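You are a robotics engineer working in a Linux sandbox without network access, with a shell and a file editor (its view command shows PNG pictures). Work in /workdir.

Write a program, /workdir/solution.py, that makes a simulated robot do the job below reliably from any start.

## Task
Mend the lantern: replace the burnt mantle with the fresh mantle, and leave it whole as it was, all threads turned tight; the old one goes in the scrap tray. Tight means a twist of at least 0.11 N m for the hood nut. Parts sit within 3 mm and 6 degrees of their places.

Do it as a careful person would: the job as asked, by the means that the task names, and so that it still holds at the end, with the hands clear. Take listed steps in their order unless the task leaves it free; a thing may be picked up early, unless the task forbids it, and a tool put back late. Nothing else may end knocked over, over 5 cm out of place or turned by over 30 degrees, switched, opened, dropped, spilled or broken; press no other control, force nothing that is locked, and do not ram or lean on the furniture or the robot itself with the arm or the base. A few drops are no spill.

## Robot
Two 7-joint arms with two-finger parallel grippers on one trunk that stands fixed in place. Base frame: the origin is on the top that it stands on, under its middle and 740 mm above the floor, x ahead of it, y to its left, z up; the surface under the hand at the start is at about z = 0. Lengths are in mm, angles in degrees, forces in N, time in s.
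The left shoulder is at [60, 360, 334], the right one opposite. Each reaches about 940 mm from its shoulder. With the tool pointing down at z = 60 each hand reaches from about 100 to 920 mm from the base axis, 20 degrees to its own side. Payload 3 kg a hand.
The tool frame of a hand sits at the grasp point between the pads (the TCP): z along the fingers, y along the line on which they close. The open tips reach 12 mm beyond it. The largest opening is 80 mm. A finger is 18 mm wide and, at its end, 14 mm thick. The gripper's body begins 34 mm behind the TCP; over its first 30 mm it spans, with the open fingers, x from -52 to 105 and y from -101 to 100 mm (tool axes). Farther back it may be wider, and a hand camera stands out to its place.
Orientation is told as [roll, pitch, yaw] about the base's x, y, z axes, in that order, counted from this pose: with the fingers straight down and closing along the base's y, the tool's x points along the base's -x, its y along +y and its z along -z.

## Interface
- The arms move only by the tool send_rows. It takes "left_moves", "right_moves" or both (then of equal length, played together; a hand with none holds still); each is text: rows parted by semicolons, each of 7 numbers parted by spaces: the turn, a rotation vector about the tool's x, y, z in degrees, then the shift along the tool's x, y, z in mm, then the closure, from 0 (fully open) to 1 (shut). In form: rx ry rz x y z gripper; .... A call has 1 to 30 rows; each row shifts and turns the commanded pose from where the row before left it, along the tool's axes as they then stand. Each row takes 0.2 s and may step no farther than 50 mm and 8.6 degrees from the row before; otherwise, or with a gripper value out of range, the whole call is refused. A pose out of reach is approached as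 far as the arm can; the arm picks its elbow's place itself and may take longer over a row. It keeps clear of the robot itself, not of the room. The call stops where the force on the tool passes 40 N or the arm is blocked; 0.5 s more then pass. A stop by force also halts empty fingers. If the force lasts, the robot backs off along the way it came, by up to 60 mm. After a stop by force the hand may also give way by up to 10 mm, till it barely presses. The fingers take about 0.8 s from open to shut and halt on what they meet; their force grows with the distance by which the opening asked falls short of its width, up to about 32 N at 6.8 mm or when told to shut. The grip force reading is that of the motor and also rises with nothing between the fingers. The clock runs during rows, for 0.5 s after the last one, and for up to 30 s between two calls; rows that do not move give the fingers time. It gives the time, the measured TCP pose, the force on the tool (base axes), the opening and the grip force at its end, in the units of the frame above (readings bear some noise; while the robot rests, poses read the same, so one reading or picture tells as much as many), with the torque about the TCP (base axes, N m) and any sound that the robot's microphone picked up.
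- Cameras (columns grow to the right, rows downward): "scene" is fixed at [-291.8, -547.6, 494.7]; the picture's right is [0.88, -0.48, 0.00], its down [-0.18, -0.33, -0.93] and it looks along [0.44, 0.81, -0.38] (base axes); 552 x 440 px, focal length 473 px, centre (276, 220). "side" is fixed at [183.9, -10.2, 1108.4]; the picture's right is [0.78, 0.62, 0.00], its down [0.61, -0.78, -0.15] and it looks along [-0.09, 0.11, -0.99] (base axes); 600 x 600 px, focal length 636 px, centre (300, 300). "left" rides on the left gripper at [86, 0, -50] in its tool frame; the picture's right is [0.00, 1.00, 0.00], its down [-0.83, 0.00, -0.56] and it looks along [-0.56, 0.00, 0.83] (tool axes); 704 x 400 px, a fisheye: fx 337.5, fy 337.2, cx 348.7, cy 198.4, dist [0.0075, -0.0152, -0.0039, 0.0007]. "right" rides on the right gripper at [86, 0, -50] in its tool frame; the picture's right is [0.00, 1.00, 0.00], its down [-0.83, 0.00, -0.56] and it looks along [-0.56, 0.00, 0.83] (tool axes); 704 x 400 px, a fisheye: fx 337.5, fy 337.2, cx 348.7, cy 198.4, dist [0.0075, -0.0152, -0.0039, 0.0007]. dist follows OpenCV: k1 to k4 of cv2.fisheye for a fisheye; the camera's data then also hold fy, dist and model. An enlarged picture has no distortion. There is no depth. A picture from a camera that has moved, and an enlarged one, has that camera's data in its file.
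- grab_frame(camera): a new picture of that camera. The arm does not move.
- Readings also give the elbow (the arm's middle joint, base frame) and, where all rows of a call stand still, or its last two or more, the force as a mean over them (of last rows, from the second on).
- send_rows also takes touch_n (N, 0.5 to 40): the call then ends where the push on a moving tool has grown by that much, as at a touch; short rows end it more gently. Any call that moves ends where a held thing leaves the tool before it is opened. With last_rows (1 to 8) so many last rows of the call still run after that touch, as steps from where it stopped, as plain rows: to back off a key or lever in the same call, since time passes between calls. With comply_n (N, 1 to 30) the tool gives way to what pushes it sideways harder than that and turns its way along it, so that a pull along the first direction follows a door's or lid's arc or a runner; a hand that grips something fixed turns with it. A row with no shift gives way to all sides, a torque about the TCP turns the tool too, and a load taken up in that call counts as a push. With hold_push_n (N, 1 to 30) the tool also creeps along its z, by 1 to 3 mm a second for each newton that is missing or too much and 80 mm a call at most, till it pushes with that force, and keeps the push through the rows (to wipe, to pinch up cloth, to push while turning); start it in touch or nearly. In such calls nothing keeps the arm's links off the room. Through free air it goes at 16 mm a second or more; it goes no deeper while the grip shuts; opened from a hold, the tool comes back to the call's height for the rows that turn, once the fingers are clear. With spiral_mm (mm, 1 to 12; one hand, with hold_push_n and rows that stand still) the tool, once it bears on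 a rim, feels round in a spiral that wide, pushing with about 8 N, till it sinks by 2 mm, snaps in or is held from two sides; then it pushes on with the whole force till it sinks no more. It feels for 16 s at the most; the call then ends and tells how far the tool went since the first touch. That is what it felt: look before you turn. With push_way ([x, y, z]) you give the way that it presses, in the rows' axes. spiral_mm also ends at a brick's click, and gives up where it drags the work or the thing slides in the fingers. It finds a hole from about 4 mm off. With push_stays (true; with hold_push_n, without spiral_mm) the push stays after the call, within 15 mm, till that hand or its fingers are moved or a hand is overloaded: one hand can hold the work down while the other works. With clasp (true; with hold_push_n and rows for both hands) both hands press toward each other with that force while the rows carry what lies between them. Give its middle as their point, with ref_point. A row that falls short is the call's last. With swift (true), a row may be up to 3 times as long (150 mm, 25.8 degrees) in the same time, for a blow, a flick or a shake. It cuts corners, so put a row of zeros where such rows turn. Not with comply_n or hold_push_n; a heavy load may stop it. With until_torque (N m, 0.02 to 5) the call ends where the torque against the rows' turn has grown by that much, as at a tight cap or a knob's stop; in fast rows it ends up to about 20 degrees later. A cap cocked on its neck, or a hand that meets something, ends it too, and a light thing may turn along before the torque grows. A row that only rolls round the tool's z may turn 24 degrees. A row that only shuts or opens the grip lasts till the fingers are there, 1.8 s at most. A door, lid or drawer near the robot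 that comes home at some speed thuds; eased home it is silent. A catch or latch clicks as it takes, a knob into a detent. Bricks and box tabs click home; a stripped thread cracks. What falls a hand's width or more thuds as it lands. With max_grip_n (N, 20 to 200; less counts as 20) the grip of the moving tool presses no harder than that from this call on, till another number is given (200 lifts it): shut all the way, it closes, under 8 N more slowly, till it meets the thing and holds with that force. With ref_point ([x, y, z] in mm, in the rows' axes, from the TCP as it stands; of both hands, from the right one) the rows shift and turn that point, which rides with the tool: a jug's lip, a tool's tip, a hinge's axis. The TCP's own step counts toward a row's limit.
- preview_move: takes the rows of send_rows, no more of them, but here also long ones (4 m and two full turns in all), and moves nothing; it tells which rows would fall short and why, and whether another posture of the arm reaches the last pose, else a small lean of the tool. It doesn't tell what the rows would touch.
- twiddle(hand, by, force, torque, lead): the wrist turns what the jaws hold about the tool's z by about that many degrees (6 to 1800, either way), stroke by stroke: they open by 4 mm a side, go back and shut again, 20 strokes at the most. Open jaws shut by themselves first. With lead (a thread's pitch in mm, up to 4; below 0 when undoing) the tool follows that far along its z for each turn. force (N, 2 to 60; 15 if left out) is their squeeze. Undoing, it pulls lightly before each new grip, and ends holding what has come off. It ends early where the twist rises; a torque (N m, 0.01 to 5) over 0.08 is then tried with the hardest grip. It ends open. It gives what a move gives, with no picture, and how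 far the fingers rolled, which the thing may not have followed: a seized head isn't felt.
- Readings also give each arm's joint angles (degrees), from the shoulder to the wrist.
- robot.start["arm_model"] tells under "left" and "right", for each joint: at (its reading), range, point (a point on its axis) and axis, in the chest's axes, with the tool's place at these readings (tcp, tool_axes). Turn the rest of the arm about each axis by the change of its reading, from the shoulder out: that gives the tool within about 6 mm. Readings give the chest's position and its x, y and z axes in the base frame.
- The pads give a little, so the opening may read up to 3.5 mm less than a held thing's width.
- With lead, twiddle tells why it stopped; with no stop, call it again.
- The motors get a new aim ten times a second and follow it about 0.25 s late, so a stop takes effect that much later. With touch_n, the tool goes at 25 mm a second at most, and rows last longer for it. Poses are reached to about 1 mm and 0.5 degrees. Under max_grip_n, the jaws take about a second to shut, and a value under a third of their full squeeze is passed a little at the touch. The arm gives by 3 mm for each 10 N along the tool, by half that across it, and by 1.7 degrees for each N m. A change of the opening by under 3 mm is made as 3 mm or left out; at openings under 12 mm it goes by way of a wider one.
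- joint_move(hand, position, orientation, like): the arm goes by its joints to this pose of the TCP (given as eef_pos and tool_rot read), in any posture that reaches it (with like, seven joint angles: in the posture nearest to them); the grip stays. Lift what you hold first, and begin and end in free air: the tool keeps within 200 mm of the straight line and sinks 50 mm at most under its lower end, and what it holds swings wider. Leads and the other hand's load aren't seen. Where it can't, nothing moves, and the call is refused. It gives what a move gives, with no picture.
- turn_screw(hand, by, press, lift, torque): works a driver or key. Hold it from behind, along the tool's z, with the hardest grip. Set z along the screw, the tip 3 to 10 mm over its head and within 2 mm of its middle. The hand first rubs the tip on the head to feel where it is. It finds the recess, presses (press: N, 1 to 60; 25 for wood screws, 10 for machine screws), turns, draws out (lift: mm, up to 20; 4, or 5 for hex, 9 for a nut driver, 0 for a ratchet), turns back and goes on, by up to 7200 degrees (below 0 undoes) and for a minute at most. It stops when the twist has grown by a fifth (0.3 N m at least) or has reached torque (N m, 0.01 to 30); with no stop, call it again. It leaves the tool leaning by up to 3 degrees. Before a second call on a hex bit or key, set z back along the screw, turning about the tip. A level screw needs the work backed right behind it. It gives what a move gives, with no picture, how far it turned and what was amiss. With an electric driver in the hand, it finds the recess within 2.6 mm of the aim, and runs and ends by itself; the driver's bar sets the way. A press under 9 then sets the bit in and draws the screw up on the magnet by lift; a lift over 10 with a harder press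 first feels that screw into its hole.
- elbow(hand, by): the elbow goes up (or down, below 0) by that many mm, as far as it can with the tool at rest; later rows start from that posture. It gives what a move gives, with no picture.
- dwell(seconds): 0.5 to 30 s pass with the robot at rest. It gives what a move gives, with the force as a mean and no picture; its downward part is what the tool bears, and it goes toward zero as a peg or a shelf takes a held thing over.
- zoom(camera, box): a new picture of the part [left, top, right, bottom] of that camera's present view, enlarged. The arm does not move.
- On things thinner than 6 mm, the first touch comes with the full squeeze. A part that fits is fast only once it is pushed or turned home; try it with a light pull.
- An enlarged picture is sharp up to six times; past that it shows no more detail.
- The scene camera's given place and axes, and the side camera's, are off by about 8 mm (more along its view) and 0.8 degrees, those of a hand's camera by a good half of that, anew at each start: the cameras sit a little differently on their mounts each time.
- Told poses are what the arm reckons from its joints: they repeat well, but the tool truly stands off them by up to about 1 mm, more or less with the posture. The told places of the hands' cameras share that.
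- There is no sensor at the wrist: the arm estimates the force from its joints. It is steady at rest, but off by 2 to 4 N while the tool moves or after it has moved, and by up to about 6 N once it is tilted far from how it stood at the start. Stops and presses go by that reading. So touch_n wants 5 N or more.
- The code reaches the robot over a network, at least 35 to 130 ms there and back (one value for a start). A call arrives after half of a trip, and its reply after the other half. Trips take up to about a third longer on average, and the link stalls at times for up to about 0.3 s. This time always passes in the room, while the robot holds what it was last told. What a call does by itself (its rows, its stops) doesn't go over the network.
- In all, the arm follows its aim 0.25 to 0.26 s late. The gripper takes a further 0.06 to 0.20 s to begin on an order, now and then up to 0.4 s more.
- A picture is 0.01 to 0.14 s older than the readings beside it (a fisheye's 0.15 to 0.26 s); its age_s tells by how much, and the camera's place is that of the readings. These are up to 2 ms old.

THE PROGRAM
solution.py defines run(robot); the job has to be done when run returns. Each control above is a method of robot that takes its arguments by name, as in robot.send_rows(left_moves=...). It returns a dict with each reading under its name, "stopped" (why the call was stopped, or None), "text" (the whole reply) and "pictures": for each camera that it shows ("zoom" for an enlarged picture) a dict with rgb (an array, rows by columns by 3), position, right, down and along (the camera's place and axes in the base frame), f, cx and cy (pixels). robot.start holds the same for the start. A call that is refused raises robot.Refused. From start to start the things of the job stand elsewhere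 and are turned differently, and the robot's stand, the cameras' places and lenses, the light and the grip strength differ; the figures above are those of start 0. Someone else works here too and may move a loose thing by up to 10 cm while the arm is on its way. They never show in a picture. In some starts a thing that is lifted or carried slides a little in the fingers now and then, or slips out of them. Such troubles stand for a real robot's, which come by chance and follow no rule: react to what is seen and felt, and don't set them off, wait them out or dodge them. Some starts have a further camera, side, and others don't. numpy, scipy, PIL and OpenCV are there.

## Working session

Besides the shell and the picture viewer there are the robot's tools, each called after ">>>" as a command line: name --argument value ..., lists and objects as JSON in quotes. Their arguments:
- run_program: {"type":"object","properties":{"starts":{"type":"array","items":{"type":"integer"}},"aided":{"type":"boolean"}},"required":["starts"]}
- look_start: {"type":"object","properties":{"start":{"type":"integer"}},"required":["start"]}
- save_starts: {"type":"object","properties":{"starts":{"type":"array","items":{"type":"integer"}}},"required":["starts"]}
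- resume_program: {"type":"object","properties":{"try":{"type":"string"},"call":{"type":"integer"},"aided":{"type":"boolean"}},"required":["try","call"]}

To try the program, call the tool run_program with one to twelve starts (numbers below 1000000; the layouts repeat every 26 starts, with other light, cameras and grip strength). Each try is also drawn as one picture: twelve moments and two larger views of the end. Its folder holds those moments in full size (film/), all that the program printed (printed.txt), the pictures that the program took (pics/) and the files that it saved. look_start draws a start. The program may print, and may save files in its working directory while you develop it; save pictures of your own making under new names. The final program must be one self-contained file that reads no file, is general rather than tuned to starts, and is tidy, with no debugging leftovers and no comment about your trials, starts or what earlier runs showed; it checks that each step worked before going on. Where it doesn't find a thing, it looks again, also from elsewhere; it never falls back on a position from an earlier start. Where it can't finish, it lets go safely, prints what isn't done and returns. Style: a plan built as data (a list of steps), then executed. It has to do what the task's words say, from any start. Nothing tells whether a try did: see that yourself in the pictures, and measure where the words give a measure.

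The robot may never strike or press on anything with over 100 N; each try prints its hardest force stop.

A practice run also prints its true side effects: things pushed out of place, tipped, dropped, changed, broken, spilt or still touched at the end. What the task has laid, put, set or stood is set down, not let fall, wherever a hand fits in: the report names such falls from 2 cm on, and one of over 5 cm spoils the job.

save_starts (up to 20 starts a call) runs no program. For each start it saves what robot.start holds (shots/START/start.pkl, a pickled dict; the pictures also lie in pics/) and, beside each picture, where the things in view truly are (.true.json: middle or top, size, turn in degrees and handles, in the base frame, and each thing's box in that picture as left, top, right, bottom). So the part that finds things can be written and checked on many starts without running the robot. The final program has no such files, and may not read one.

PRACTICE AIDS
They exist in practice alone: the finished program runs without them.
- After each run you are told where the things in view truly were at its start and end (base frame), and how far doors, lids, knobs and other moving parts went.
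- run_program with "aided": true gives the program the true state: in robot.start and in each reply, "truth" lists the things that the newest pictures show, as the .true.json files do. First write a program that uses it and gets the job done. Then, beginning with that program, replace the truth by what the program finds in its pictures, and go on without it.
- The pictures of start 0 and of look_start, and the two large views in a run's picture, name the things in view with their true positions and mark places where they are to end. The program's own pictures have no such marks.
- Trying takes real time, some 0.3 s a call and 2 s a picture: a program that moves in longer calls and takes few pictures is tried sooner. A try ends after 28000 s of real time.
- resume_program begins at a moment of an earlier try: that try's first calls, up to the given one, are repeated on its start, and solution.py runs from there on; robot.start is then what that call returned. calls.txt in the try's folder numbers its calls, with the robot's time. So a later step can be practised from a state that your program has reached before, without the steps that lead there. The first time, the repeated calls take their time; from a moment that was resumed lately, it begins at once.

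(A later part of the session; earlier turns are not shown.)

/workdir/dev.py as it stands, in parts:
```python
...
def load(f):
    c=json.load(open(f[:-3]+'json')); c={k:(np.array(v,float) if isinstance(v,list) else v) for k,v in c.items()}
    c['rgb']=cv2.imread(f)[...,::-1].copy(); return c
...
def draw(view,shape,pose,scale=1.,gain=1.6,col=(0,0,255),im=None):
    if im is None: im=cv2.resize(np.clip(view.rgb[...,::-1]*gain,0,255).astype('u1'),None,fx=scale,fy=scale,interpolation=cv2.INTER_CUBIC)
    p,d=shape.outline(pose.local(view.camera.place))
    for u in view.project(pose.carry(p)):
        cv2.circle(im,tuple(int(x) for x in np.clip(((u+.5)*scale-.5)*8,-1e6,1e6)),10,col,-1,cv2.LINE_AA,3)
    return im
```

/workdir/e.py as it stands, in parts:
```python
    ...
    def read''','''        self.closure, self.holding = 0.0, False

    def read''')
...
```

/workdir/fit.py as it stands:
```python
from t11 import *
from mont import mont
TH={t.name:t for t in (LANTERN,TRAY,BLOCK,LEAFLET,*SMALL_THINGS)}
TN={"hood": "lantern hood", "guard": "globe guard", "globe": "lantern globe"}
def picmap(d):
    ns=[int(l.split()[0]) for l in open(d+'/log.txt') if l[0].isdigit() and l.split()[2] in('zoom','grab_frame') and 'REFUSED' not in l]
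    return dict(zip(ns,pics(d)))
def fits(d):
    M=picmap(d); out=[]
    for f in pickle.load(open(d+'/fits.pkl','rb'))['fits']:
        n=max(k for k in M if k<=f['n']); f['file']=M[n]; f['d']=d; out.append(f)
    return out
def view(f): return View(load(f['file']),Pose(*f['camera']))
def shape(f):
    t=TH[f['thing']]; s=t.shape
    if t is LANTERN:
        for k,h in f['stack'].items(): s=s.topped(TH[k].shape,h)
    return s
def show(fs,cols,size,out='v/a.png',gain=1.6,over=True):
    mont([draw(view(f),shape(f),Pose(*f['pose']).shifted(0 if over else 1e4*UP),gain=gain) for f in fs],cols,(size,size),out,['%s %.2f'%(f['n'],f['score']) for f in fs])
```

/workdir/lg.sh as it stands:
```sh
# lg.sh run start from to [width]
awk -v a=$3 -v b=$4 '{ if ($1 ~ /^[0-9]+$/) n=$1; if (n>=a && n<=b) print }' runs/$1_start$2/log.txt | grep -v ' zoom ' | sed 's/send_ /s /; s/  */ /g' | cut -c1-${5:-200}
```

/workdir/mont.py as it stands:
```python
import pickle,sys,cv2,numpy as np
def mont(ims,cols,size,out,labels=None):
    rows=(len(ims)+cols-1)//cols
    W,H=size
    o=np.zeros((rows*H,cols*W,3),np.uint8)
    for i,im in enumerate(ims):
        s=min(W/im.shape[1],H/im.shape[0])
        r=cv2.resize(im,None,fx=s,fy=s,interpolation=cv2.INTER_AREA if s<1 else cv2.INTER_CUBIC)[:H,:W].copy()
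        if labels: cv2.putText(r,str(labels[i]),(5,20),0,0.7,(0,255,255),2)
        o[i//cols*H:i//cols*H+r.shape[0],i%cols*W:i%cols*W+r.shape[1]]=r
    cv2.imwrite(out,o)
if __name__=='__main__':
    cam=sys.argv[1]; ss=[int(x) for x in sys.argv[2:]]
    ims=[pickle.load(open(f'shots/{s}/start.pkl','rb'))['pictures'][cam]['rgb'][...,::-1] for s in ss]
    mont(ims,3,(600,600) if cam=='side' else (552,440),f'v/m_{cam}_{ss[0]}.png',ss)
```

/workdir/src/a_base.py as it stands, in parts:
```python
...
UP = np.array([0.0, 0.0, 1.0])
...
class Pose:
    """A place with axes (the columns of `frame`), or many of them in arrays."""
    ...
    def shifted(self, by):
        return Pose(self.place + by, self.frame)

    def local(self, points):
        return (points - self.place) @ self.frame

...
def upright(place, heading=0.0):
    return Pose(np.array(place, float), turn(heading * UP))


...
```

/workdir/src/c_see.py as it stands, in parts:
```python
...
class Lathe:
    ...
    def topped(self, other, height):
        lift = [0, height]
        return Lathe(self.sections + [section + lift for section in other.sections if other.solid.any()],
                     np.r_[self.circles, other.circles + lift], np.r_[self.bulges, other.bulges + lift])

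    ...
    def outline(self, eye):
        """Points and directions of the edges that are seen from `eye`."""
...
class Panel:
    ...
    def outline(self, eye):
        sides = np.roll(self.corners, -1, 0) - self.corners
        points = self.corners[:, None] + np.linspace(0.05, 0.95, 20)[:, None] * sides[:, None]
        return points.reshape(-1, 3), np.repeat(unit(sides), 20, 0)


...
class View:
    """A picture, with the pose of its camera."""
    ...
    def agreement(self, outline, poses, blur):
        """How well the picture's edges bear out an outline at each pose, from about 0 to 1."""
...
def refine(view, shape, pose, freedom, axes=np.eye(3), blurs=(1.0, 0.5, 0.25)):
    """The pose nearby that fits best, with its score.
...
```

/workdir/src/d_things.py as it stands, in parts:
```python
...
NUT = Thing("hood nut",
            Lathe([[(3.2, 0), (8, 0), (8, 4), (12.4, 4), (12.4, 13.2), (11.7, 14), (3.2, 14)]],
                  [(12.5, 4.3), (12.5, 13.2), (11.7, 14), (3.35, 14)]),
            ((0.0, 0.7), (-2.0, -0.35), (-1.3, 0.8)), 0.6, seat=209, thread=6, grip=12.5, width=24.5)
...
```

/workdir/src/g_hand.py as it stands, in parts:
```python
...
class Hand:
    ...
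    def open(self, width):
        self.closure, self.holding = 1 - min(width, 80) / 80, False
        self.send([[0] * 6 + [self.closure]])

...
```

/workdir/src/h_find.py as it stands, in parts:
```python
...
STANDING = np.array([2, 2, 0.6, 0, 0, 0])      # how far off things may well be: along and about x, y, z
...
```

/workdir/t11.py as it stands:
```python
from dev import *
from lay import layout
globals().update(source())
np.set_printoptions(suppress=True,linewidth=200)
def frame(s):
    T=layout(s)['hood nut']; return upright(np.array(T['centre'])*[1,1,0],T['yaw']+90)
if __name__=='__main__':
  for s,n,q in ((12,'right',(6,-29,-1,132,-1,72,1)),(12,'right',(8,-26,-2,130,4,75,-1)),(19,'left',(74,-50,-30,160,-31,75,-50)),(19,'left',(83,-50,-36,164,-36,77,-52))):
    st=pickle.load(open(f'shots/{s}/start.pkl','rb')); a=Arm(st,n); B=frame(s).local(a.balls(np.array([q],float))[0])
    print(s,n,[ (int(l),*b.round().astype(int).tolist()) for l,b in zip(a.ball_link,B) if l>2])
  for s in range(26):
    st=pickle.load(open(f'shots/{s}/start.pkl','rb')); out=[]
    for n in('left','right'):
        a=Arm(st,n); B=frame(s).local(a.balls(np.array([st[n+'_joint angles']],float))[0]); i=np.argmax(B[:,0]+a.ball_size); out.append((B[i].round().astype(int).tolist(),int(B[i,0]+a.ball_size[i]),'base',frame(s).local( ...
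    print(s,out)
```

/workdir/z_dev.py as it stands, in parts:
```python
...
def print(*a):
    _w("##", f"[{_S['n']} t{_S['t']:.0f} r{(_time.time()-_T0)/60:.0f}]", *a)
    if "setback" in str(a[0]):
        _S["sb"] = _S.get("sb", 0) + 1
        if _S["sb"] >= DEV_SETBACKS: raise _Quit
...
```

```bash
cd /workdir && grep -n "tighten the nut" runs/031_start3/log.txt | head -1; ./lg.sh 031 3 520 644 140 | awk '!/r1 \{.hold_push/ || NR%4==0' | cut -c1-125 | tail -62
```

```text
566:## [449 t746 r20] tighten the nut
529 right s t860 r5 {'hold_push_n': 11} (190.3,53.3,226.5) h169 t0 F (1.1,-5.2,11.1) M (-0.05,0.07,0.04) w23.8 q 
530 right s t861 r1 (190.2,53.1,226.4) h169 t0 F (0.3,-0.1,0.5) M (0.15,-0.01,-0.04) w40.7 q 
531 right s t863 r5 (189.3,54.0,221.9) h290 t0 F (0.9,-0.4,2.0) M (0.06,0.27,0.10) w40.7 q 
532 right s t864 r1 (189.2,53.9,227.0) h289 t0 F (0.1,-0.7,-0.6) M (0.20,0.00,-0.18) w40.7 q 
533 right s t865 r1 {'max_grip_n': 200} (189.1,53.9,226.9) h289 t0 F (-0.3,-0.8,-0.5) M (0.12,-0.01,-0.21) w23.8 q 
534 right s t867 r5 {'hold_push_n': 11} (190.4,52.9,226.1) h170 t0 F (3.0,-5.4,10.5) M (-0.02,-0.12,0.18) w23.8 q 
535 right s t868 r1 (190.3,52.8,226.1) h170 t0 F (0.5,-1.2,-1.0) M (0.06,-0.09,0.16) w40.7 q 
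536 right s t870 r5 (189.3,53.1,221.7) h290 t0 F (-0.1,-2.4,0.5) M (0.40,-0.05,0.08) w40.7 q 
537 right s t872 r5 (189.9,53.2,287.2) h289 t0 F (0.4,-1.7,-3.7) M (0.21,0.01,-0.08) w40.7 q 
538 right s t874 r9 (188.7,53.9,291.1) h230 t0 F (-0.3,-0.6,0.5) M (0.23,0.06,-0.03) w40.7 q 
 fit 539 lantern foot (188.3,54.5,-0.0) ax (0.00,0.00,1.00) yaw0 moved (1.0,0.8,-0.0) score 0.31 
541 right s t876 r1 (188.6,54.0,291.1) h230 t0 F (-0.3,-0.7,0.4) M (0.21,0.05,-0.05) w40.7 q 
542 right s t877 r3 (188.6,54.2,291.2) h290 t0 F (-0.8,-1.6,0.8) M (0.24,-0.27,0.09) w40.7 q 
543 right s t879 r6 (188.0,55.1,226.8) h290 t0 F (1.2,-2.3,0.7) M (0.06,0.11,0.01) w40.7 q 
544 right s t880 r1 {'max_grip_n': 200} (188.3,55.3,226.9) h290 t0 F (2.9,-1.6,1.0) M (0.20,0.10,-0.03) w23.8 q 
548 right s t883 r1 {'hold_push_n': 11} (189.6,55.3,226.4) h258 t0 F (5.5,-2.3,9.5) M (0.20,0.13,0.07) w23.8 q 
552 right s t886 r1 {'hold_push_n': 11} (190.1,54.8,226.1) h226 t1 F (4.2,-6.5,12.2) M (0.10,0.00,-0.03) w23.8 q 
556 right s t889 r1 {'hold_push_n': 11} (189.8,54.0,225.9) h194 t0 F (3.6,-8.8,11.8) M (0.02,-0.21,-0.06) w23.8 q 
560 right s t894 r1 (190.1,53.7,225.0) h170 t0 F (0.6,-0.8,0.4) M (-0.09,0.13,-0.05) w40.7 q 
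561 right s t895 r5 (187.5,54.8,221.5) h290 t0 F (0.6,-1.4,-1.0) M (0.30,0.08,-0.10) w40.7 q 
562 right s t896 r1 (188.9,54.6,225.8) h290 t0 F (-0.1,-1.1,-1.5) M (0.18,-0.02,0.05) w40.7 q 
563 right s t897 r1 {'max_grip_n': 200} (188.6,54.5,225.6) h290 t0 F (-0.9,-1.9,-1.5) M (0.13,0.12,0.10) w23.8 q 
564 right s t898 r1 {'hold_push_n': 11} (188.9,54.7,225.6) h282 t0 F (-1.4,-3.1,8.5) M (0.04,0.10,-0.08) w23.8 q 
568 right s t901 r1 {'hold_push_n': 11} (189.4,54.6,225.3) h250 t0 F (0.5,-7.9,12.0) M (0.14,-0.06,-0.03) w23.8 q 
572 right s t904 r1 {'hold_push_n': 11} (190.0,54.3,225.1) h218 t0 F (0.3,-6.9,12.6) M (0.02,0.00,0.09) w23.8 q 
576 right s t907 r1 {'hold_push_n': 11} (190.5,53.9,225.0) h186 t0 F (3.7,-7.3,8.4) M (-0.14,-0.03,0.04) w23.8 q 
579 right s t911 r1 (190.4,53.5,224.8) h170 t0 F (-2.0,-0.1,-1.3) M (-0.09,-0.02,0.10) w40.7 q 
580 right s t912 r5 (188.3,54.4,220.4) h290 t0 F (-0.4,0.0,0.3) M (0.06,0.03,0.11) w40.7 q 
581 right s t913 r1 (188.4,54.3,225.9) h289 t0 F (-0.1,-1.8,0.0) M (0.21,-0.04,0.02) w40.7 q 
582 right s t914 r1 {'max_grip_n': 200} (188.6,54.2,225.5) h289 t0 F (1.6,-1.9,0.2) M (0.11,-0.19,0.13) w23.8 q 
584 right s t916 r1 {'hold_push_n': 11} (189.2,54.8,225.3) h274 t0 F (-0.6,-7.3,11.2) M (0.26,0.02,-0.15) w23.8 q 
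588 right s t919 r1 {'hold_push_n': 11} (189.3,54.5,224.9) h242 t0 F (3.1,-5.6,9.8) M (0.04,-0.26,0.17) w23.8 q 
592 right s t922 r1 {'hold_push_n': 11} (189.6,54.8,223.8) h210 t0 F (1.3,-6.5,10.0) M (-0.05,-0.06,0.02) w24.2 q 
596 right s t926 r1 {'hold_push_n': 11} (189.7,53.8,223.4) h178 t1 F (2.8,-7.1,11.5) M (-0.03,0.32,0.37) w23.8 q 
598 right s t928 r1 (188.5,53.1,223.7) h170 t1 F (0.7,-1.3,-1.1) M (0.16,0.07,0.10) w40.8 q 
599 right s t930 r5 (187.4,54.5,219.4) h290 t0 F (-1.1,-1.5,-1.4) M (0.33,0.28,0.09) w41.4 q 
600 right s t930 r1 (188.7,53.8,224.5) h290 t0 F (-1.4,-1.2,-3.5) M (0.13,0.26,-0.18) w41.4 q 
601 right s t932 r1 {'max_grip_n': 200} (188.6,55.0,226.5) h290 t0 F (-3.0,-0.8,0.9) M (0.12,0.25,0.00) w24.0 q 
604 right s t934 r1 {'hold_push_n': 11} (187.3,56.4,224.3) h266 t0 F (-5.9,0.0,9.8) M (0.22,0.33,-0.05) w24.4 q 
608 right s t937 r1 {'hold_push_n': 11} (188.4,56.8,224.4) h234 t0 F (-4.9,1.0,10.8) M (0.22,-0.07,0.21) w24.0 q 
612 right s t940 r1 {'hold_push_n': 11} (191.4,57.0,224.4) h202 t1 F (3.9,1.5,8.7) M (0.24,-0.13,0.15) w24.0 q 
616 right s t944 r1 {'hold_push_n': 11} (190.6,54.4,223.4) h170 t0 F (0.1,-9.0,12.1) M (0.30,-0.02,-0.07) w24.1 q 
617 right s t945 r1 (190.4,54.7,223.1) h170 t0 F (0.1,-1.4,0.1) M (0.28,-0.04,-0.08) w40.1 q 
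618 right s t946 r5 (190.1,54.6,218.3) h290 t0 F (4.0,0.9,0.2) M (0.13,0.13,0.23) w40.8 q 
619 right s t947 r1 (187.8,54.1,225.2) h290 t0 F (2.6,0.4,-0.3) M (0.16,0.01,-0.02) w40.6 q 
620 right s t948 r1 {'max_grip_n': 200} (188.5,54.8,226.9) h290 t0 F (4.5,1.8,2.5) M (0.16,0.18,-0.04) w24.0 q 
624 right s t952 r1 {'hold_push_n': 11} (189.3,55.7,225.1) h258 t1 F (4.9,-0.5,11.1) M (0.16,-0.41,0.13) w24.2 q 
628 right s t955 r1 {'hold_push_n': 11} (189.5,55.4,225.3) h226 t1 F (6.9,-0.3,11.5) M (-0.06,-0.11,0.08) w24.4 q 
632 right s t958 r1 {'hold_push_n': 11} (189.7,55.4,226.3) h194 t0 F (7.2,2.3,11.2) M (-0.18,0.17,0.13) w24.5 q 
636 right s t962 r1 (189.7,54.6,226.3) h170 t0 F (-1.2,-3.5,-0.7) M (0.28,0.03,-0.03) w40.7 q 
637 right s t964 r5 (190.3,55.9,235.9) h289 t2 F (1.4,-10.4,29.2) M (0.30,-1.06,-0.51) w40.4 q 
638 right s t965 r1 (190.9,55.5,236.9) h289 t3 F (-0.1,-1.1,1.7) M (0.01,0.12,0.02) w40.4 q stopped in row 1 (right hand): th
## [638 t965 r29] setback: the right arm stopped: stopped in row 1 (right hand): the force on the tool passed its limit at 58
639 right s t966 r5 (189.5,54.6,280.5) h289 t2 F (1.8,-1.5,-2.2) M (0.20,0.33,-0.07) w40.4 q 
640 right joint t969 r1 (188.4,54.4,291.0) h300 t0 F (0.6,-0.8,-0.8) M (0.14,0.12,0.08) w40.4 q (82,-17,-8,143,-3,53,-45) 
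641 right preview_move every row is in reach
 route right of 12 cost 0.55 src (188,54,209) goal (188,54,209) open 40 h300 t0 lift 0.0
642 right s t970 r1 (188.4,54.3,291.0) h300 t0 F (0.5,-0.7,-0.7) M (0.13,0.12,0.07) w40.4 q 
 fit 643 lantern foot (175.5,42.0,0.1) ax (0.00,0.00,1.00) yaw0 moved (1.2,-0.5,0.1) score 0.05 
## [643 t970 r29] setback: the lantern is not where it was expected
644 right joint t973 r1 (188.8,54.7,439.7) h280 t20 F (0.8,-0.8,-0.9) M (0.15,0.11,0.02) w40.4 q (78,-11,-1,113,-8,96,-23) 
 route right of 12 cost 0.09 src (188,54,440) goal (188,54,440) open 80 h280 t20 lift 0.0
```

```bash
cd /workdir && cat > t28.py <<'EOF'
import re,sys,glob,numpy as np
def rows(d):
    step=''
    for l in open(d+'/log.txt'):
        if l.startswith('## ['): step=l.split('] ')[1].strip() if 'setback' not in l else step
        m=re.match(r'(\d+) (\w+) send_ t\d+ r(\d+) (\{.*\})? *\(([^)]*)\) h(\d+) t\d+ F \(([^)]*)\) M \(([^)]*)\) w([\d.]+)',l)
        if m: yield dict(n=int(m[1]),r=int(m[3]),o=m[4] or '',p=eval(m[5]),h=int(m[6]),F=eval(m[7]),M=eval(m[8]),w=float(m[9]),step=step)
if __name__=='__main__':
  for s in (1,5,14,15,20,6,3):
    R=list(rows(f'runs/031_start{s}')); 
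    for st in('unscrew','tighten'):
        D=[(a['M'][2]-b['M'][2]) for a,b in zip(R,R[1:]) if st in a['step'] and 'hold_push' in a['o'] and not b['o']]
        print(s,st,' '.join('%d'%round(100*x) for x in D))
    T=[a for a in R if 'tighten' in a['step'] and 'hold_push' in a['o'] and a['n']<640+(s!=3)*999]
    ang=np.cumsum([120 if a['r']==5 else 8 for a in T]); k=22 if s!=3 else 62
    print('   end angle',ang[-1],'w',' '.join('%d'%round(10*(a['w']-T[0]['w'])) for a in T[-k:]))
    if s==3: print('   M',' '.join('%d'%round(100*a['M'][2]) for a in T[-k:]))
EOF
python3 t28.py
```

```text
1 unscrew -1 -11 9 -8 -5 -14 -6 -12 -16 6 -2 7 1 -5 -7 4 -14 -2 16 10 -15 -15 7 -11
1 tighten 8 -17 19 -4 -2 2 -2 2 -4 0 0 -4 2 -1 -14 -1 -1 4 17 19
   end angle 2304 w -5 -5 -5 -5 -3 -4 -4 -3 -3 -3 -3 -3 -5 -5 -4 -4 -3 -3 -3 -3 -1 0
5 unscrew 1 7 0 4 4 6 3 6 -2 -1 -6 -7 -8 1 2 0 -3 -1 -2 1 -3 11 8
5 tighten 7 1 0 0 3 2 -2 1 -1 -2 -1 -3 4 -1 -2 -6 5 15 48
   end angle 2216 w -3 -3 -3 -3 -3 -3 -3 -3 -3 -3 -3 0 -3 -3 -3 -3 -3 0 3 3 0 0
14 unscrew -11 -1 -1 8 1 4 -2 -5 3 3 2 -2 1 0 1 6 2 -4 12 -9 6 0 2 5 -3 -10 3 -3 -3 3 2 0 1 -14
14 tighten -1 -1 -2 -2 4 2 -2 9 -1 -5 -3 -1 1 1 2 -4 -1 3 28
   end angle 2248 w -6 -6 -6 -6 -6 -6 -6 -6 -6 -6 -6 -6 -6 -6 -6 -6 -6 -6 -6 -6 -6 0
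15 unscrew 2 4 1 6 -5 -2 2 -1 -8 -8 -9 7 1 10 7 -13 -4 4 10 -11 -1 1 -2 -8
15 tighten -3 0 9 -3 -5 8 -2 -1 0 -3 10 8 4 17 10 4 -3 -2 26
   end angle 2256 w 0 0 0 0 0 0 0 0 0 0 0 0 0 0 0 0 0 0 0 0 0 0
20 unscrew -2 -4 2 3 2 1 0 -2 -1 -2 -2 0 3 -4 3 0 1 -6 -1 0 0 1 -3 6 -3 0 3 10 -1
20 tighten 0 0 1 -5 -1 1 2 -2 -1 -1 -4 -2 -1 0 0 -3 3 5 29
   end angle 2272 w 0 0 0 0 0 0 0 0 0 0 0 2 2 2 2 2 2 3 5 2 2 2
6 unscrew 0 0 4 2 -4 1 -1 2 2 0 0 -3 3 -1 0 0 -3 1 -6 -2 1 -5 -8 -6 -7 13 -15 -13 -1 -3 -1 1 5 1 -6 -15 -2
6 tighten 6 4 -5 -8 9 -5 -6 -1 2 -1 0 6 -3 -4 1 1 0 3 38
   end angle 2256 w 0 0 0 0 0 0 0 0 0 0 0 0 0 0 3 0 0 0 3 3 3 3
3 unscrew 4 9 25 12 5 -3 3 23 11 -30 -25 3 -7 -2 -7 -10 -41 -2 7 7 -13 6 15
3 tighten -4 -5 -8 8 -1 8 -9 -6 -1 11 10 6 -8 2 8 2 1 14 10 1 28 13 4
   end angle 2520 w 0 0 0 0 0 0 0 0 0 0 0 0 0 0 0 0 0 0 0 0 0 0 0 0 0 0 4 4 1 0 0 0 1 4 6 3 1 1 2 6 6 1 2 0 4 6 3 1 4 6 4 2 4 8 6 2 4 7 7 2 3 6
   M -3 -4 -8 4 12 -5 -3 -5 -11 -9 9 -7 18 7 4 4 24 -5 -15 26 32 11 17 12 15 -1 2 -1 7 2 37 20 1 1 -5 12 3 30 21 27 23 24 15 13 14 1 -7 0 0 22 13 3 21 27 8 17 23 25 13 1 34 25
```

```bash
cd /workdir && cat > t29.py <<'EOF'
from fit import *
from t28 import rows
import sys
def cases(d):
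    M=picmap(d); R=list(rows(d)); L=open(d+'/log.txt').read().split('\n'); out=[]
    for f in fits(d):
        if f['thing']=='lantern' and 'hood nut' not in f['stack'] and f['n']+1 in M and 'hood' in f['stack']:
            prev=[a for a in R if a['n']<=f['n']][-1]; st=[l for l in L[:next(i for i,l in enumerate(L) if l.startswith('%d '%f['n']))] if l.startswith('## [') and 'setback' not in l][-1]
            if 'unscrew' in st or 'tighten' in st:
                k='unscrew' if 'unscrew' in st else 'tighten'
                ang=sum(120 if a['r']==5 else 8 for a in R if k in a['step'] and 'hold_push' in a['o'] and a['n']<f['n'])
                true=np.clip((ang-100)/360,0,6) if k=='unscrew' else np.clip(6-ang/360,0,6)
                out.append((k[0],f,View(load(M[f['n']+1]),Pose(*f['camera'])),true))
    return out
if __name__=='__main__':
  A=[]
  for s in (1,3,5,6,8,13,14,15,20,21):
    o=[]
    for k,f,v,true in cases(f'runs/031_start{s}'):
        seat=upright(f['pose'][0]*[1,1,0]+209*UP); rises=np.arange(-1.5,9,.1)
        sc=v.agreement(NUT.shape.outline(seat.local(v.camera.place)),seat.shifted(np.outer(rises,UP)),.4)
        p,s2=refine(v,NUT.shape,seat.shifted(rises[sc.argmax()]*UP),np.array([.5,.5,2,0,0,0]))
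        q,s3=refine(view(f),shape(f).topped(NUT.shape,209+true),Pose(*f['pose']),STANDING)
        o.append('%s%.1f:%+.1f(%d) %+.1f(%d) z%.1f'%(k,true,rises[sc.argmax()]-true,100*sc.max(),p.place[2]-209-true,100*s2,f['pose'][0][2])); A.append((v,seat.shifted(rises[sc.argmax()]*UP),sc.max()))
    print(s,' | '.join(o))
  A.sort(key=lambda a:a[2]); mont([draw(v,NUT.shape,p,gain=1.3) for v,p,s in A[:16:4]],4,(450,450),'v/a.png')
EOF
python3 t29.py
```

```text
1 u0.0:-0.2(60) +0.6(54) z0.2 | u6.0:-0.3(41) -0.0(59) z0.2 | u6.0:-0.4(35) +0.0(61) z0.8 | t6.0:-0.9(43) -0.2(58) z0.4 | t2.7:-0.3(54) -0.3(57) z0.0 | t1.7:-0.2(54) +0.1(55) z0.1 | t0.0:-0.8(53) -0.6(50) z0.3
3 u0.0:+0.2(57) -0.1(52) z0.3 | u6.0:+0.5(59) -0.2(57) z0.0 | u6.0:+0.8(61) +0.3(58) z0.6 | t6.0:+1.3(57) +0.6(58) z1.4 | t0.7:+0.2(50) +0.2(51) z-0.0 | t0.0:+0.5(43) +0.1(50) z0.3
5 u0.0:+0.1(54) +0.3(53) z0.3 | u6.0:+0.9(61) +0.8(58) z0.0 | u6.0:+0.7(54) +0.2(59) z0.6 | t6.0:+0.1(61) +0.6(57) z0.2 | t1.7:+0.4(59) +0.7(58) z0.6 | t0.0:+0.8(56) +1.0(53) z0.2
6 u0.0:-0.1(60) +0.1(54) z0.3 | u6.0:-0.6(62) +0.2(62) z-0.0 | u6.0:-0.9(46) +0.2(62) z0.1 | u6.0:-0.9(58) +0.1(61) z0.1 | u6.0:+1.1(45) +0.6(63) z0.6 | u6.0:+1.4(57) +0.7(63) z1.1 | u6.0:+1.3(44) +1.1(61) z1.0 | t6.0:-1.4(59) +0.1(61) z0.3 | t3.3:+1.0(57) +0.6(63) z1.0 | t1.0:+0.2(52) +0.4(56) z1.0 | t0.0:-0.1(56) +0.8(53) z0.4
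8 u0.0:+0.4(53) +0.9(50) z0.4 | u5.7:+1.2(35) -0.2(60) z-0.3 | u6.0:+1.0(36) -0.6(59) z-0.1
13 u0.0:+0.2(54) -0.3(51) z0.5 | u6.0:+1.3(60) +0.2(57) z0.3 | u6.0:+1.0(58) +0.3(57) z0.1 | t6.0:+0.5(30) -0.3(60) z0.4 | t6.0:-0.1(30) -0.3(62) z0.3 | t6.0:+0.6(32) -0.1(63) z0.5
14 u0.0:+0.2(62) +0.6(54) z0.4 | u6.0:-0.2(63) +0.2(62) z-0.2 | u6.0:-2.2(60) -0.7(63) z-0.1 | u6.0:-0.3(67) -0.3(62) z-0.1 | u6.0:-0.2(67) -0.5(62) z0.2 | t6.0:-0.4(44) -0.3(64) z0.3 | t2.3:-0.3(62) -0.6(62) z0.1 | t0.0:-0.1(60) -0.4(51) z0.1
15 u0.0:-0.3(60) +0.2(54) z0.1 | u6.0:-0.9(60) -0.3(58) z0.2 | u6.0:+0.2(63) +0.0(59) z0.6 | t6.0:-0.1(61) +0.6(58) z-0.1 | t2.0:-0.3(33) +0.6(57) z0.1 | t0.0:+0.2(45) +0.5(50) z0.4
20 u0.0:+0.2(59) +0.5(53) z0.4 | u6.0:-1.2(40) -0.1(59) z0.4 | u6.0:-0.3(58) +0.6(60) z0.7 | u6.0:-0.3(56) +0.0(60) z0.5 | t6.0:+0.6(64) +0.1(60) z0.1 | t1.0:+0.9(61) +0.8(55) z0.6 | t0.0:+0.2(47) +0.7(53) z0.1
21 u0.0:+0.1(57) -0.2(51) z0.2 | u6.0:-0.9(38) -0.2(61) z0.1 | u6.0:+0.5(36) +0.1(61) z0.5 | u6.0:-0.1(53) +0.3(61) z0.8 | u6.0:+0.6(41) +0.3(60) z0.2 | u6.0:-0.9(47) -0.0(61) z0.0 | u6.0:-1.1(59) -0.3(60) z0.1 | u6.0:+0.2(48) -0.0(60) z0.3 | u6.0:-0.3(53) +0.3(61) z0.5
```

View /workdir/v/a.png

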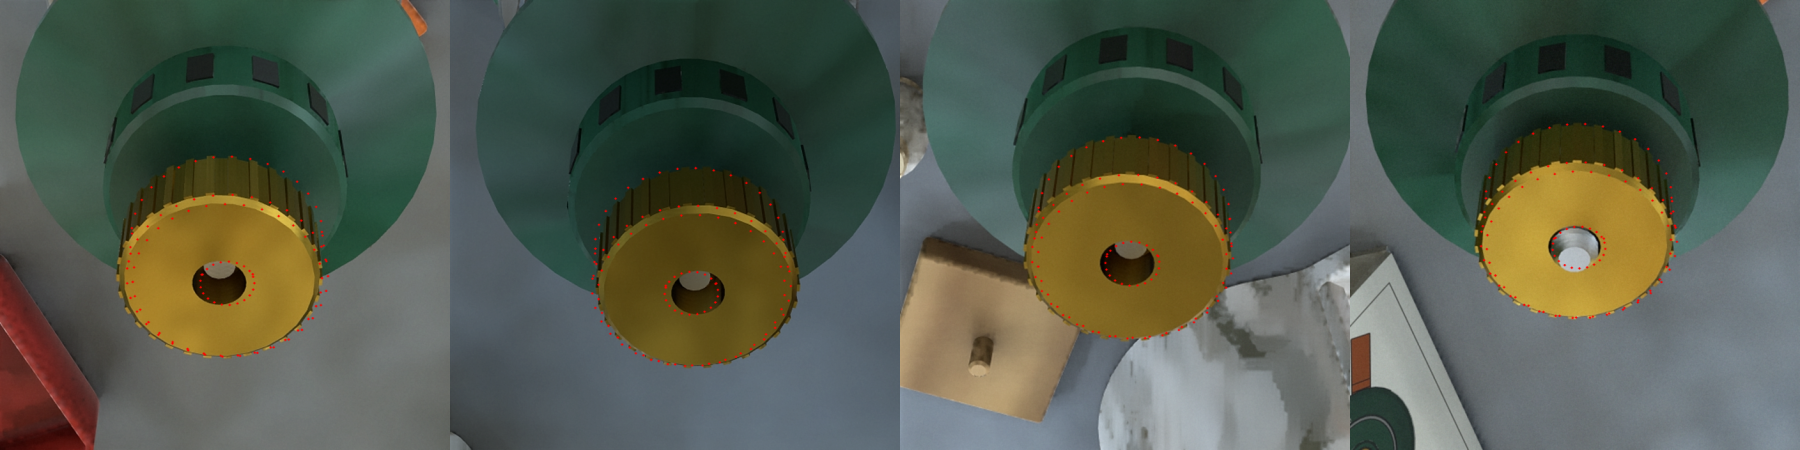

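```bash
cd /workdir && ./lg.sh 031 8 422 472 150 | grep -v "fit.*score 0.[0-2]" | cut -c1-140; ./lg.sh 031 8 540 551 150;  ./lg.sh 031 21 573 606 150 | grep -v "fit.*score 0.[0-2]"; ./lg.sh 028 0 100 135 120 | grep -A4 "max_grip_n': 200" | head -6
```

```text
422 left joint t744 r1 (292.3,-109.1,147.9) h173 t13 F (-0.8,0.9,-0.2) M (0.05,-0.01,0.10) w75.5 q (52,18,12,122,-6,54,62) 
423 left joint t746 r1 (306.4,-142.6,88.2) h150 t10 F (-0.7,0.1,-0.9) M (-0.06,-0.12,-0.03) w75.5 q (26,30,36,127,-51,28,72) 
424 left preview_move every row is in reach
 route left of 12 cost 1.50 src (317,-148,1) goal (290,-180,0) open 50 h150 t10 lift 245.0
425 left s t748 r1 (306.3,-142.6,88.0) h150 t10 F (-0.7,0.1,-0.8) M (-0.05,-0.11,-0.05) w49.2 q 
 fit 426 hood foot (316.3,-147.8,1.7) ax (0.00,0.00,1.00) yaw90 moved (-0.6,0.4,0.2) score 0.46 ERR (-0.7,2.2,1.7) tilt0
427 left s t749 r1 (305.7,-141.5,87.6) h150 t10 F (0.1,0.6,-1.3) M (-0.11,-0.10,-0.03) w49.2 q 
428 left s t752 r13 {'touch_n': 8} (316.3,-147.1,24.0) h150 t10 F (0.3,0.8,0.3) M (-0.05,0.02,-0.11) w49.2 q 
429 left s t754 r1 {'max_grip_n': 20} (315.9,-147.3,24.1) h150 t10 F (0.2,1.1,0.4) M (-0.10,0.04,-0.13) w33.3 q 
430 left s t755 r21 (316.2,-147.0,66.7) h150 t10 F (0.3,0.7,1.0) M (-0.03,0.04,0.03) w15.5 q stopped in row 4 (left hand): the held thing le
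## [430 t755 r18] setback: the left arm stopped: stopped in row 4 (left hand): the held thing left the tool; the commanded pose is now the m
431 left s t756 r1 (316.0,-147.0,66.5) h150 t10 F (-0.7,0.3,2.0) M (0.07,0.00,0.09) w27.4 q 
432 left s t758 r5 (309.3,-143.2,110.8) h150 t10 F (-0.5,1.4,0.5) M (-0.05,-0.04,-0.04) w27.4 q 
433 right joint t759 r1 (-64.6,-565.0,804.4) h59 t6 F (-0.3,-0.2,0.7) M (-0.11,-0.02,0.15) w79.9 q (-115,-12,-4,48,-1,150,2) 
434 left joint t762 r1 (309.3,-142.9,310.1) h150 t10 F (0.1,0.5,0.4) M (-0.10,-0.06,-0.14) w27.4 q (10,-1,54,125,-7,47,39) 
435 left joint t764 r1 (307.1,-143.7,283.0) h84 t16 F (0.7,2.6,0.4) M (-0.17,0.04,0.05) w27.4 q (46,5,22,122,-22,54,-14) 
436 left joint t766 r1 (315.6,-147.4,269.4) h20 t34 F (1.4,2.5,1.4) M (-0.23,0.29,-0.12) w27.4 q (86,9,-15,119,-38,59,-66) 
 route left of 12 cost 0.09 src (316,-147,270) goal (316,-147,270) open 80 h20 t34 lift 0.0
437 left grab_frame 
 fit 438 hood foot (319.5,-148.6,-0.4) ax (0.00,0.00,1.00) yaw0 moved (-0.7,0.4,-0.4) score 0.58 ERR (2.5,-0.6,-0.4) tilt0
439 right joint t769 r1 (-64.6,-565.0,804.4) h59 t6 F (-0.4,0.0,0.1) M (-0.12,-0.04,0.17) w79.9 q (-115,-12,-4,48,-1,150,2) 
440 left joint t774 r1 (319.3,-148.8,287.4) h200 t0 F (0.1,0.4,-0.2) M (-0.02,0.13,-0.15) w27.4 q (36,7,28,117,-4,56,86) 
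441 left joint t776 r1 (319.0,-149.6,86.9) h200 t0 F (-0.1,0.0,0.2) M (0.04,0.03,0.02) w27.4 q (44,28,18,122,-16,32,94) 
442 left preview_move every row is in reach
 route left of 6 cost 2.94 src (319,-149,-0) goal (111,-150,187) open 50 h200 t0 lift 70.0
443 left s t777 r1 (318.9,-148.5,87.0) h200 t0 F (-0.1,-0.2,0.4) M (0.09,0.03,-0.01) w49.2 q 
 fit 444 hood foot (317.2,-148.0,1.0) ax (0.00,0.00,1.00) yaw0 moved (-0.2,0.6,1.4) score 0.48 ERR (0.2,0.0,1.0) tilt0
445 left s t778 r1 (317.6,-148.0,88.9) h200 t0 F (0.8,1.0,-0.4) M (-0.11,0.11,-0.04) w49.2 q 
446 left s t781 r14 {'touch_n': 8} (317.4,-147.8,22.1) h200 t0 F (0.8,0.3,0.7) M (-0.09,0.27,0.03) w49.2 q 
447 left s t783 r1 {'max_grip_n': 20} (317.6,-147.8,23.1) h200 t0 F (0.9,0.5,0.1) M (-0.09,0.27,0.04) w32.9 q 
448 left s t785 r6 (317.4,-147.8,93.2) h200 t0 F (-1.5,0.3,-0.9) M (0.03,-0.12,-0.11) w32.9 q 
449 left s t787 r9 (172.3,-126.2,262.6) h200 t0 F (-0.1,0.3,0.7) M (0.04,0.08,-0.08) w32.9 q 
451 left s t789 r4 (110.6,-148.7,262.0) h200 t0 F (-0.4,1.2,-1.0) M (0.06,-0.09,-0.07) w32.9 q 
 fit 452 hood foot (111.5,-148.1,239.1) ax (0.03,0.01,1.00) yaw-0 moved (1.0,0.7,-0.4) score 0.51 ERR (1.9,1.1,-0.9) tilt1
453 left s t791 r1 (110.3,-149.3,262.7) h200 t2 F (-0.9,2.0,-0.5) M (-0.09,-0.14,-0.04) w32.9 q 
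454 left s t796 r23 {'touch_n': 6} (110.1,-149.6,209.3) h200 t2 F (0.2,0.6,2.3) M (-0.08,0.04,0.03) w32.9 q stopped in row 23 (left hand): t
455 left s t797 r1 (109.7,-148.3,209.4) h200 t2 F (0.9,1.2,2.5) M (-0.06,0.04,0.01) w50.0 q 
456 left s t799 r6 (106.9,-150.4,275.1) h200 t2 F (0.5,-0.3,-0.5) M (0.13,0.08,-0.11) w50.0 q 
 fit 457 hood foot (110.5,-149.6,186.5) ax (-0.03,-0.00,1.00) yaw-0 moved (-0.4,0.5,-0.5) score 0.47 ERR (0.2,0.4,-0.5) tilt0
## [457 t799 r19] put on the nut
458 right joint t801 r1 (-64.6,-565.0,804.4) h59 t6 F (-0.3,-0.1,0.5) M (-0.12,-0.03,0.15) w79.9 q (-115,-12,-4,48,-1,150,2) 
459 left joint t804 r1 (290.3,-58.7,170.3) h200 t0 F (0.2,1.1,0.8) M (-0.15,0.08,-0.08) w50.0 q (39,4,22,141,-3,35,83) 
460 left joint t805 r1 (290.3,-59.3,81.0) h200 t0 F (-0.1,0.8,-0.2) M (0.03,-0.06,0.04) w50.0 q (39,18,20,141,-15,23,92) 
461 left preview_move every row is in reach
 route left of 1 cost 3.94 src (290,-59,-1) goal (111,-148,215) open 32 h200 t0 lift 70.0
462 left s t807 r1 (290.2,-59.2,81.0) h200 t0 F (0.2,0.8,-0.2) M (-0.02,-0.02,0.12) w31.8 q 
 fit 463 hood nut foot (291.4,-58.2,-0.9) ax (0.00,0.00,1.00) yaw0 moved (1.1,0.8,-0.1) score 0.63 ERR (1.4,0.8,-0.9) tilt0
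464 left s t808 r1 (291.9,-58.2,79.8) h200 t0 F (-0.4,1.0,1.5) M (-0.06,-0.13,0.05) w31.8 q 
465 left s t812 r13 {'touch_n': 8} (291.5,-58.3,16.4) h200 t0 F (0.3,-0.1,0.3) M (0.02,-0.06,0.11) w31.8 q 
466 left s t813 r1 {'max_grip_n': 20} (291.4,-58.2,16.4) h200 t0 F (-0.7,0.8,0.4) M (-0.06,-0.08,0.03) w0.0 q 
467 left s t815 r1 (291.4,-58.3,16.4) h200 t0 F (-0.7,1.2,-0.1) M (-0.12,-0.07,0.02) w31.8 q 
## [467 t815 r20] setback: the fingers did not close on the hood nut
468 left s t816 r5 (291.0,-57.9,61.2) h200 t0 F (0.2,2.1,-0.4) M (-0.20,-0.05,-0.13) w31.8 q 
469 right joint t817 r1 (-64.6,-565.0,804.4) h59 t6 F (-0.4,-0.2,0.2) M (-0.11,-0.06,0.07) w79.9 q (-115,-12,-4,48,-1,150,2) 
470 left joint t820 r1 (291.1,-59.0,269.9) h160 t20 F (1.3,0.5,-1.2) M (0.01,0.14,0.01) w31.8 q (50,1,6,125,12,70,31) 
 route left of 12 cost 0.09 src (291,-58,270) goal (291,-58,270) open 80 h160 t20 lift 0.0
471 left grab_frame 
540 left preview_move every row is in reach
 route left of 12 cost 1.70 src (288,-120,-1) goal (290,-120,0) open 40 h60 t0 lift 245.0
541 left s t954 r1 (288.4,-119.7,80.6) h60 t0 F (-0.2,0.6,0.8) M (0.05,0.02,0.03) w40.7 q 
 fit 542 hood nut foot (287.7,-119.8,-0.5) ax (0.00,0.00,1.00) yaw-30 moved (-0.8,-0.2,-0.0) score 0.62 ERR (0.7,0.2,-0.5) tilt0
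543 left s t955 r1 (287.7,-120.0,81.7) h60 t0 F (-1.8,0.8,0.1) M (0.00,-0.15,0.05) w40.7 q 
544 left s t959 r14 {'touch_n': 8} (287.7,-120.1,14.9) h60 t0 F (0.2,0.4,0.2) M (0.04,0.07,-0.02) w40.7 q 
545 left s t960 r1 {'max_grip_n': 20} (287.9,-119.9,15.6) h60 t0 F (-0.7,1.6,-0.3) M (-0.17,-0.12,-0.01) w23.7 q 
546 left s t965 r21 (288.5,-120.3,260.9) h60 t0 F (0.1,0.6,0.3) M (-0.08,-0.16,0.00) w23.7 q 
547 left s t966 r3 (257.2,-175.7,261.9) h60 t0 F (0.3,2.1,-0.9) M (-0.11,0.02,-0.05) w23.7 q 
548 left s t968 r4 (289.4,-120.2,260.8) h60 t0 F (-0.5,0.2,0.3) M (0.02,-0.16,-0.10) w23.7 q 
 fit 549 hood nut foot (288.9,-121.4,244.5) ax (0.01,0.02,1.00) yaw-30 moved (-0.5,-1.1,0.2) score 0.70 ERR (-0.0,-1.3,-0.5) tilt1
550 left s t970 r1 (290.8,-118.9,261.9) h60 t1 F (0.5,1.5,-0.4) M (-0.13,-0.03,-0.02) w12.2 q stopped in row 1 (left hand): the held thing left the to
## [550 t970 r23] setback: the left arm stopped: stopped in row 1 (left hand): the held thing left the tool; the commanded pose is now the measured on
## world {'lantern': '(110.8,-148.0,-0.0)', 'scrap tray': '(173.0,104.6,-0.3)', 'mantle block': '(177.0,-328.4,-1.0)', 'burnt mantle': '(183.1,84.5,2.
573 right preview_move every row is in reach
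 route right of 6 cost 1.14 src (349,28,-0) goal (188,156,215) open 40 h170 t0 lift 150.0
574 right s t898 r1 (349.8,27.9,81.2) h170 t0 F (-1.1,1.3,-1.8) M (-0.20,0.04,0.00) w40.5 q 
 fit 575 hood nut foot (349.4,28.7,-0.6) ax (0.00,0.00,1.00) yaw0 moved (0.1,0.8,-0.3) score 0.68 ERR (-0.6,1.7,-0.6) tilt0
576 right s t899 r1 (349.3,29.4,80.9) h170 t0 F (-0.2,0.9,-0.7) M (-0.12,0.11,0.02) w40.5 q 
577 right s t902 r13 {'touch_n': 8} (349.5,29.1,15.9) h170 t0 F (-1.7,2.9,0.3) M (-0.29,-0.10,0.15) w40.5 q 
578 right s t903 r1 {'max_grip_n': 20} (349.5,29.0,15.7) h170 t0 F (-1.7,3.2,0.6) M (-0.31,-0.07,0.14) w23.8 q 
579 right s t906 r13 (348.5,28.8,167.3) h170 t0 F (-1.3,1.9,-2.2) M (-0.30,0.02,-0.21) w23.8 q 
580 right s t908 r8 (305.3,82.0,207.9) h170 t0 F (-0.2,-0.6,-0.3) M (0.03,-0.02,-0.12) w0.0 q stopped in row 4 (right hand): the held thing left the t
## [580 t908 r26] setback: the right arm stopped: stopped in row 4 (right hand): the held thing left the tool; the commanded pose is now the measured 
581 right s t909 r1 (305.3,82.0,207.7) h170 t0 F (-1.2,-0.9,0.5) M (0.05,-0.09,-0.07) w12.1 q 
582 right s t910 r5 (304.6,81.5,252.7) h170 t0 F (-0.2,3.3,-2.4) M (-0.33,-0.02,-0.14) w12.1 q 
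583 left joint t911 r1 (-65.3,564.7,804.6) h301 t6 F (-0.9,-0.5,0.3) M (0.09,0.01,0.01) w80.1 q (-115,-12,-4,48,-1,150,1) 
584 right joint t913 r1 (305.3,82.6,270.2) h200 t34 F (-0.9,0.2,-2.5) M (0.04,0.00,-0.04) w12.1 q (62,14,-8,109,19,87,27) 
 route right of 12 cost 0.09 src (305,82,270) goal (305,82,270) open 80 h200 t34 lift 0.0
585 right grab_frame 
 fit 592 hood nut foot (339.5,-80.9,13.8) ax (0.00,-0.00,-1.00) yaw3 moved (0.2,-0.6,-0.5) score 0.45 ERR (-2.5,1.1,-0.2) tilt180
 fit 593 hood nut foot (339.4,-80.5,15.0) ax (0.00,-0.00,-1.00) yaw0 moved (0.1,-0.1,0.6) score 0.45 ERR (-2.6,1.5,1.0) tilt180
 fit 594 hood nut foot (338.7,-79.6,-0.2) ax (0.00,0.00,1.00) yaw-2 moved (-0.1,-0.1,-0.4) score 0.46 ERR (-3.3,2.4,-0.2) tilt180
595 left joint t923 r1 (-65.3,564.7,804.6) h301 t6 F (-0.5,-0.6,0.5) M (0.10,0.06,0.02) w80.1 q (-115,-12,-4,48,-1,150,1) 
596 right joint t925 r1 (352.9,3.8,147.6) h181 t16 F (-0.5,2.8,-2.3) M (-0.36,0.09,0.05) w12.1 q (51,11,-2,133,9,51,43) 
597 right joint t926 r1 (339.0,-79.0,81.1) h168 t0 F (-2.6,2.8,-0.9) M (-0.24,-0.11,0.03) w12.1 q (44,8,2,156,0,16,57) 
598 right preview_move every row is in reach
 route right of 6 cost 1.28 src (339,-80,-0) goal (188,156,215) open 40 h168 t0 lift 70.0
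599 right s t928 r1 (339.0,-79.0,80.9) h168 t0 F (-0.7,3.2,-0.1) M (-0.22,0.04,-0.01) w40.0 q 
 fit 600 hood nut foot (339.9,-79.6,-1.9) ax (0.00,0.00,1.00) yaw-2 moved (1.3,-0.0,-1.7) score 0.48 ERR (-2.1,2.4,-1.9) tilt180
601 right s t929 r1 (339.6,-80.0,79.5) h168 t0 F (-2.7,2.0,-0.7) M (-0.27,-0.12,0.07) w40.0 q 
602 right s t932 r13 {'touch_n': 8} (339.4,-79.5,15.0) h168 t0 F (-0.9,1.4,0.0) M (-0.18,-0.03,0.05) w40.0 q 
603 right s t934 r1 {'max_grip_n': 20} (339.1,-79.6,14.7) h168 t0 F (-1.7,1.1,0.2) M (-0.11,-0.13,0.05) w24.2 q 
604 right s t935 r6 (339.6,-80.1,63.4) h168 t0 F (-2.8,0.9,-1.4) M (-0.08,-0.23,-0.08) w0.0 q stopped in row 5 (right hand): the held thing left the t
## [604 t935 r26] setback: the right arm stopped: stopped in row 5 (right hand): the held thing left the tool; the commanded pose is now the measured 
## world {'lantern': '(188.1,156.4,-0.0)', 'leaflet': '(370.3,433.8,-5.0)', 'scrap tray': '(159.5,-96.7,-0.2)', 'mantle block': '(178.7,350.1,-1.4)', 
110 right s t176 r1 {'max_grip_n': 200} (381.1,-95.1,225.2) h170 t0 F (1.3,2.1,1.8) M (0.11,0.01,0.21) w23.8 q 
111 right s t178 r5 {'hold_push_n': 11} (380.0,-94.6,225.5) h290 t0 F (-4.6,2.0,9.3) M (0.05,0.13,0.08) w23.8 q 
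112 right s t180 r1 (379.7,-94.1,225.4) h290 t0 F (0.1,0.0,0.2) M (0.09,0.10,0.10) w40.8 q 
113 right s t182 r5 (380.7,-96.0,221.0) h170 t0 F (-0.7,-1.0,0.9) M (0.22,-0.04,0.03) w40.8 q 
114 right s t183 r1 (380.6,-94.6,225.5) h170 t0 F (-1.4,0.8,1.1) M (-0.06,-0.18,-0.01) w40.8 q 
115 right s t184 r1 {'max_grip_n': 200} (380.6,-94.6,225.3) h170 t0 F (-1.5,0.8,1.2) M (-0.06,-0.18,-0.01) w23.8 q 
```

```bash
cd /workdir && cp solution.py /tmp/sol031.py && cat > solution.py <<'EOF'
import numpy as np
def run(robot):
    def show(r): print(np.round(r['time'],1),r['right_eef_pos'],r['right_grip_width'],r['right_finger_force'],(r.get('stopped') or '')[:60],[(t['centre'],t.get('tilt')) for t in r.get('truth',[]) if 'nut' in t['name']])
    show(robot.send_rows(right_moves='0 0 0 0 0 0 1',max_grip_n=200))
    for k in range(6):
        r=robot.send_rows(right_moves=';'.join(['0 0 0 0 0 %d 1'%(-12 if k<2 else 12 if k%2==0 else -12)]*6)); show(r)
        if r['stopped']: break
        print([(t['centre'],t.get('tilt')) for t in robot.grab_frame(camera='right')['truth'] if 'nut' in t['name']])
EOF
```

```text
(no output)
```

>>> resume_program --try "031_start21" --call 577 --aided true

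```text
start 21: the program ran to its end; ended at 908 s after 6 calls; force stops 0; side effects: none; picture: runs/032_start21/film.png
truly, at the start (base frame, mm): fresh mantle middle [230.0, 273.0, 19.0], turned -39.0 degrees; lantern globe middle [190.0, 150.0, 157.0], turned -90.0 degrees; globe guard middle [190.0, 150.0, 158.0], turned -90.0 degrees; lantern hood middle [190.0, 150.0, 198.0], turned -90.0 degrees; hood nut middle [190.0, 150.0, 216.0], turned -90.0 degrees; burnt mantle middle [190.0, 150.0, 159.0], turned -90.0 degrees; scrap tray inside top [161.0, -96.0, 4.0], turned -58.0 degrees; leaflet middle [467.0, 426.0, 133.0], turned -95.0 degrees
truly, at the end (base frame, mm): fresh mantle middle [189.0, 153.0, 159.0], turned -44.0 degrees; lantern globe middle [189.0, 154.0, 157.0], turned -85.0 degrees; globe guard middle [189.0, 154.0, 158.0], turned -89.0 degrees; lantern hood middle [189.0, 154.0, 198.0], turned -90.0 degrees; hood nut middle [350.0, 28.0, 7.0], turned -85.0 degrees; burnt mantle middle [171.0, -92.0, 23.0], turned -73.0 degrees; scrap tray inside top [161.0, -96.0, 4.0], turned -58.0 degrees; lantern base middle [209.0, 154.0, 113.0], turned -89.0 degrees; scrap tray middle [161.0, -96.0, 15.0], turned -58.0 degrees; mantle block middle [180.0, 350.0, 13.0], turned -90.0 degrees; leaflet middle [467.0, 426.0, 133.0], turned -95.0 degrees
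903.4 [349.3, 29.1, 15.6] 23.8 21.0  [([351.0, 28.0, 7.0], 0)]
905.1 [348.8, 28.8, 87.8] 23.8 21.1  [([350.0, 28.0, 79.0], 0)]
[([350.0, 28.0, 79.0], 0)]
906.9 [348.6, 28.5, 159.7] 23.8 21.4  [([350.0, 28.0, 151.0], 0)]
[([350.0, 28.0, 151.0], 0)]
908.4 [348.9, 28.8, 97.5] 0.0 15.1 stopped in row 6 (right hand): the held thing left the tool; [([350.0, 28.0, 7.0], 0)]
```

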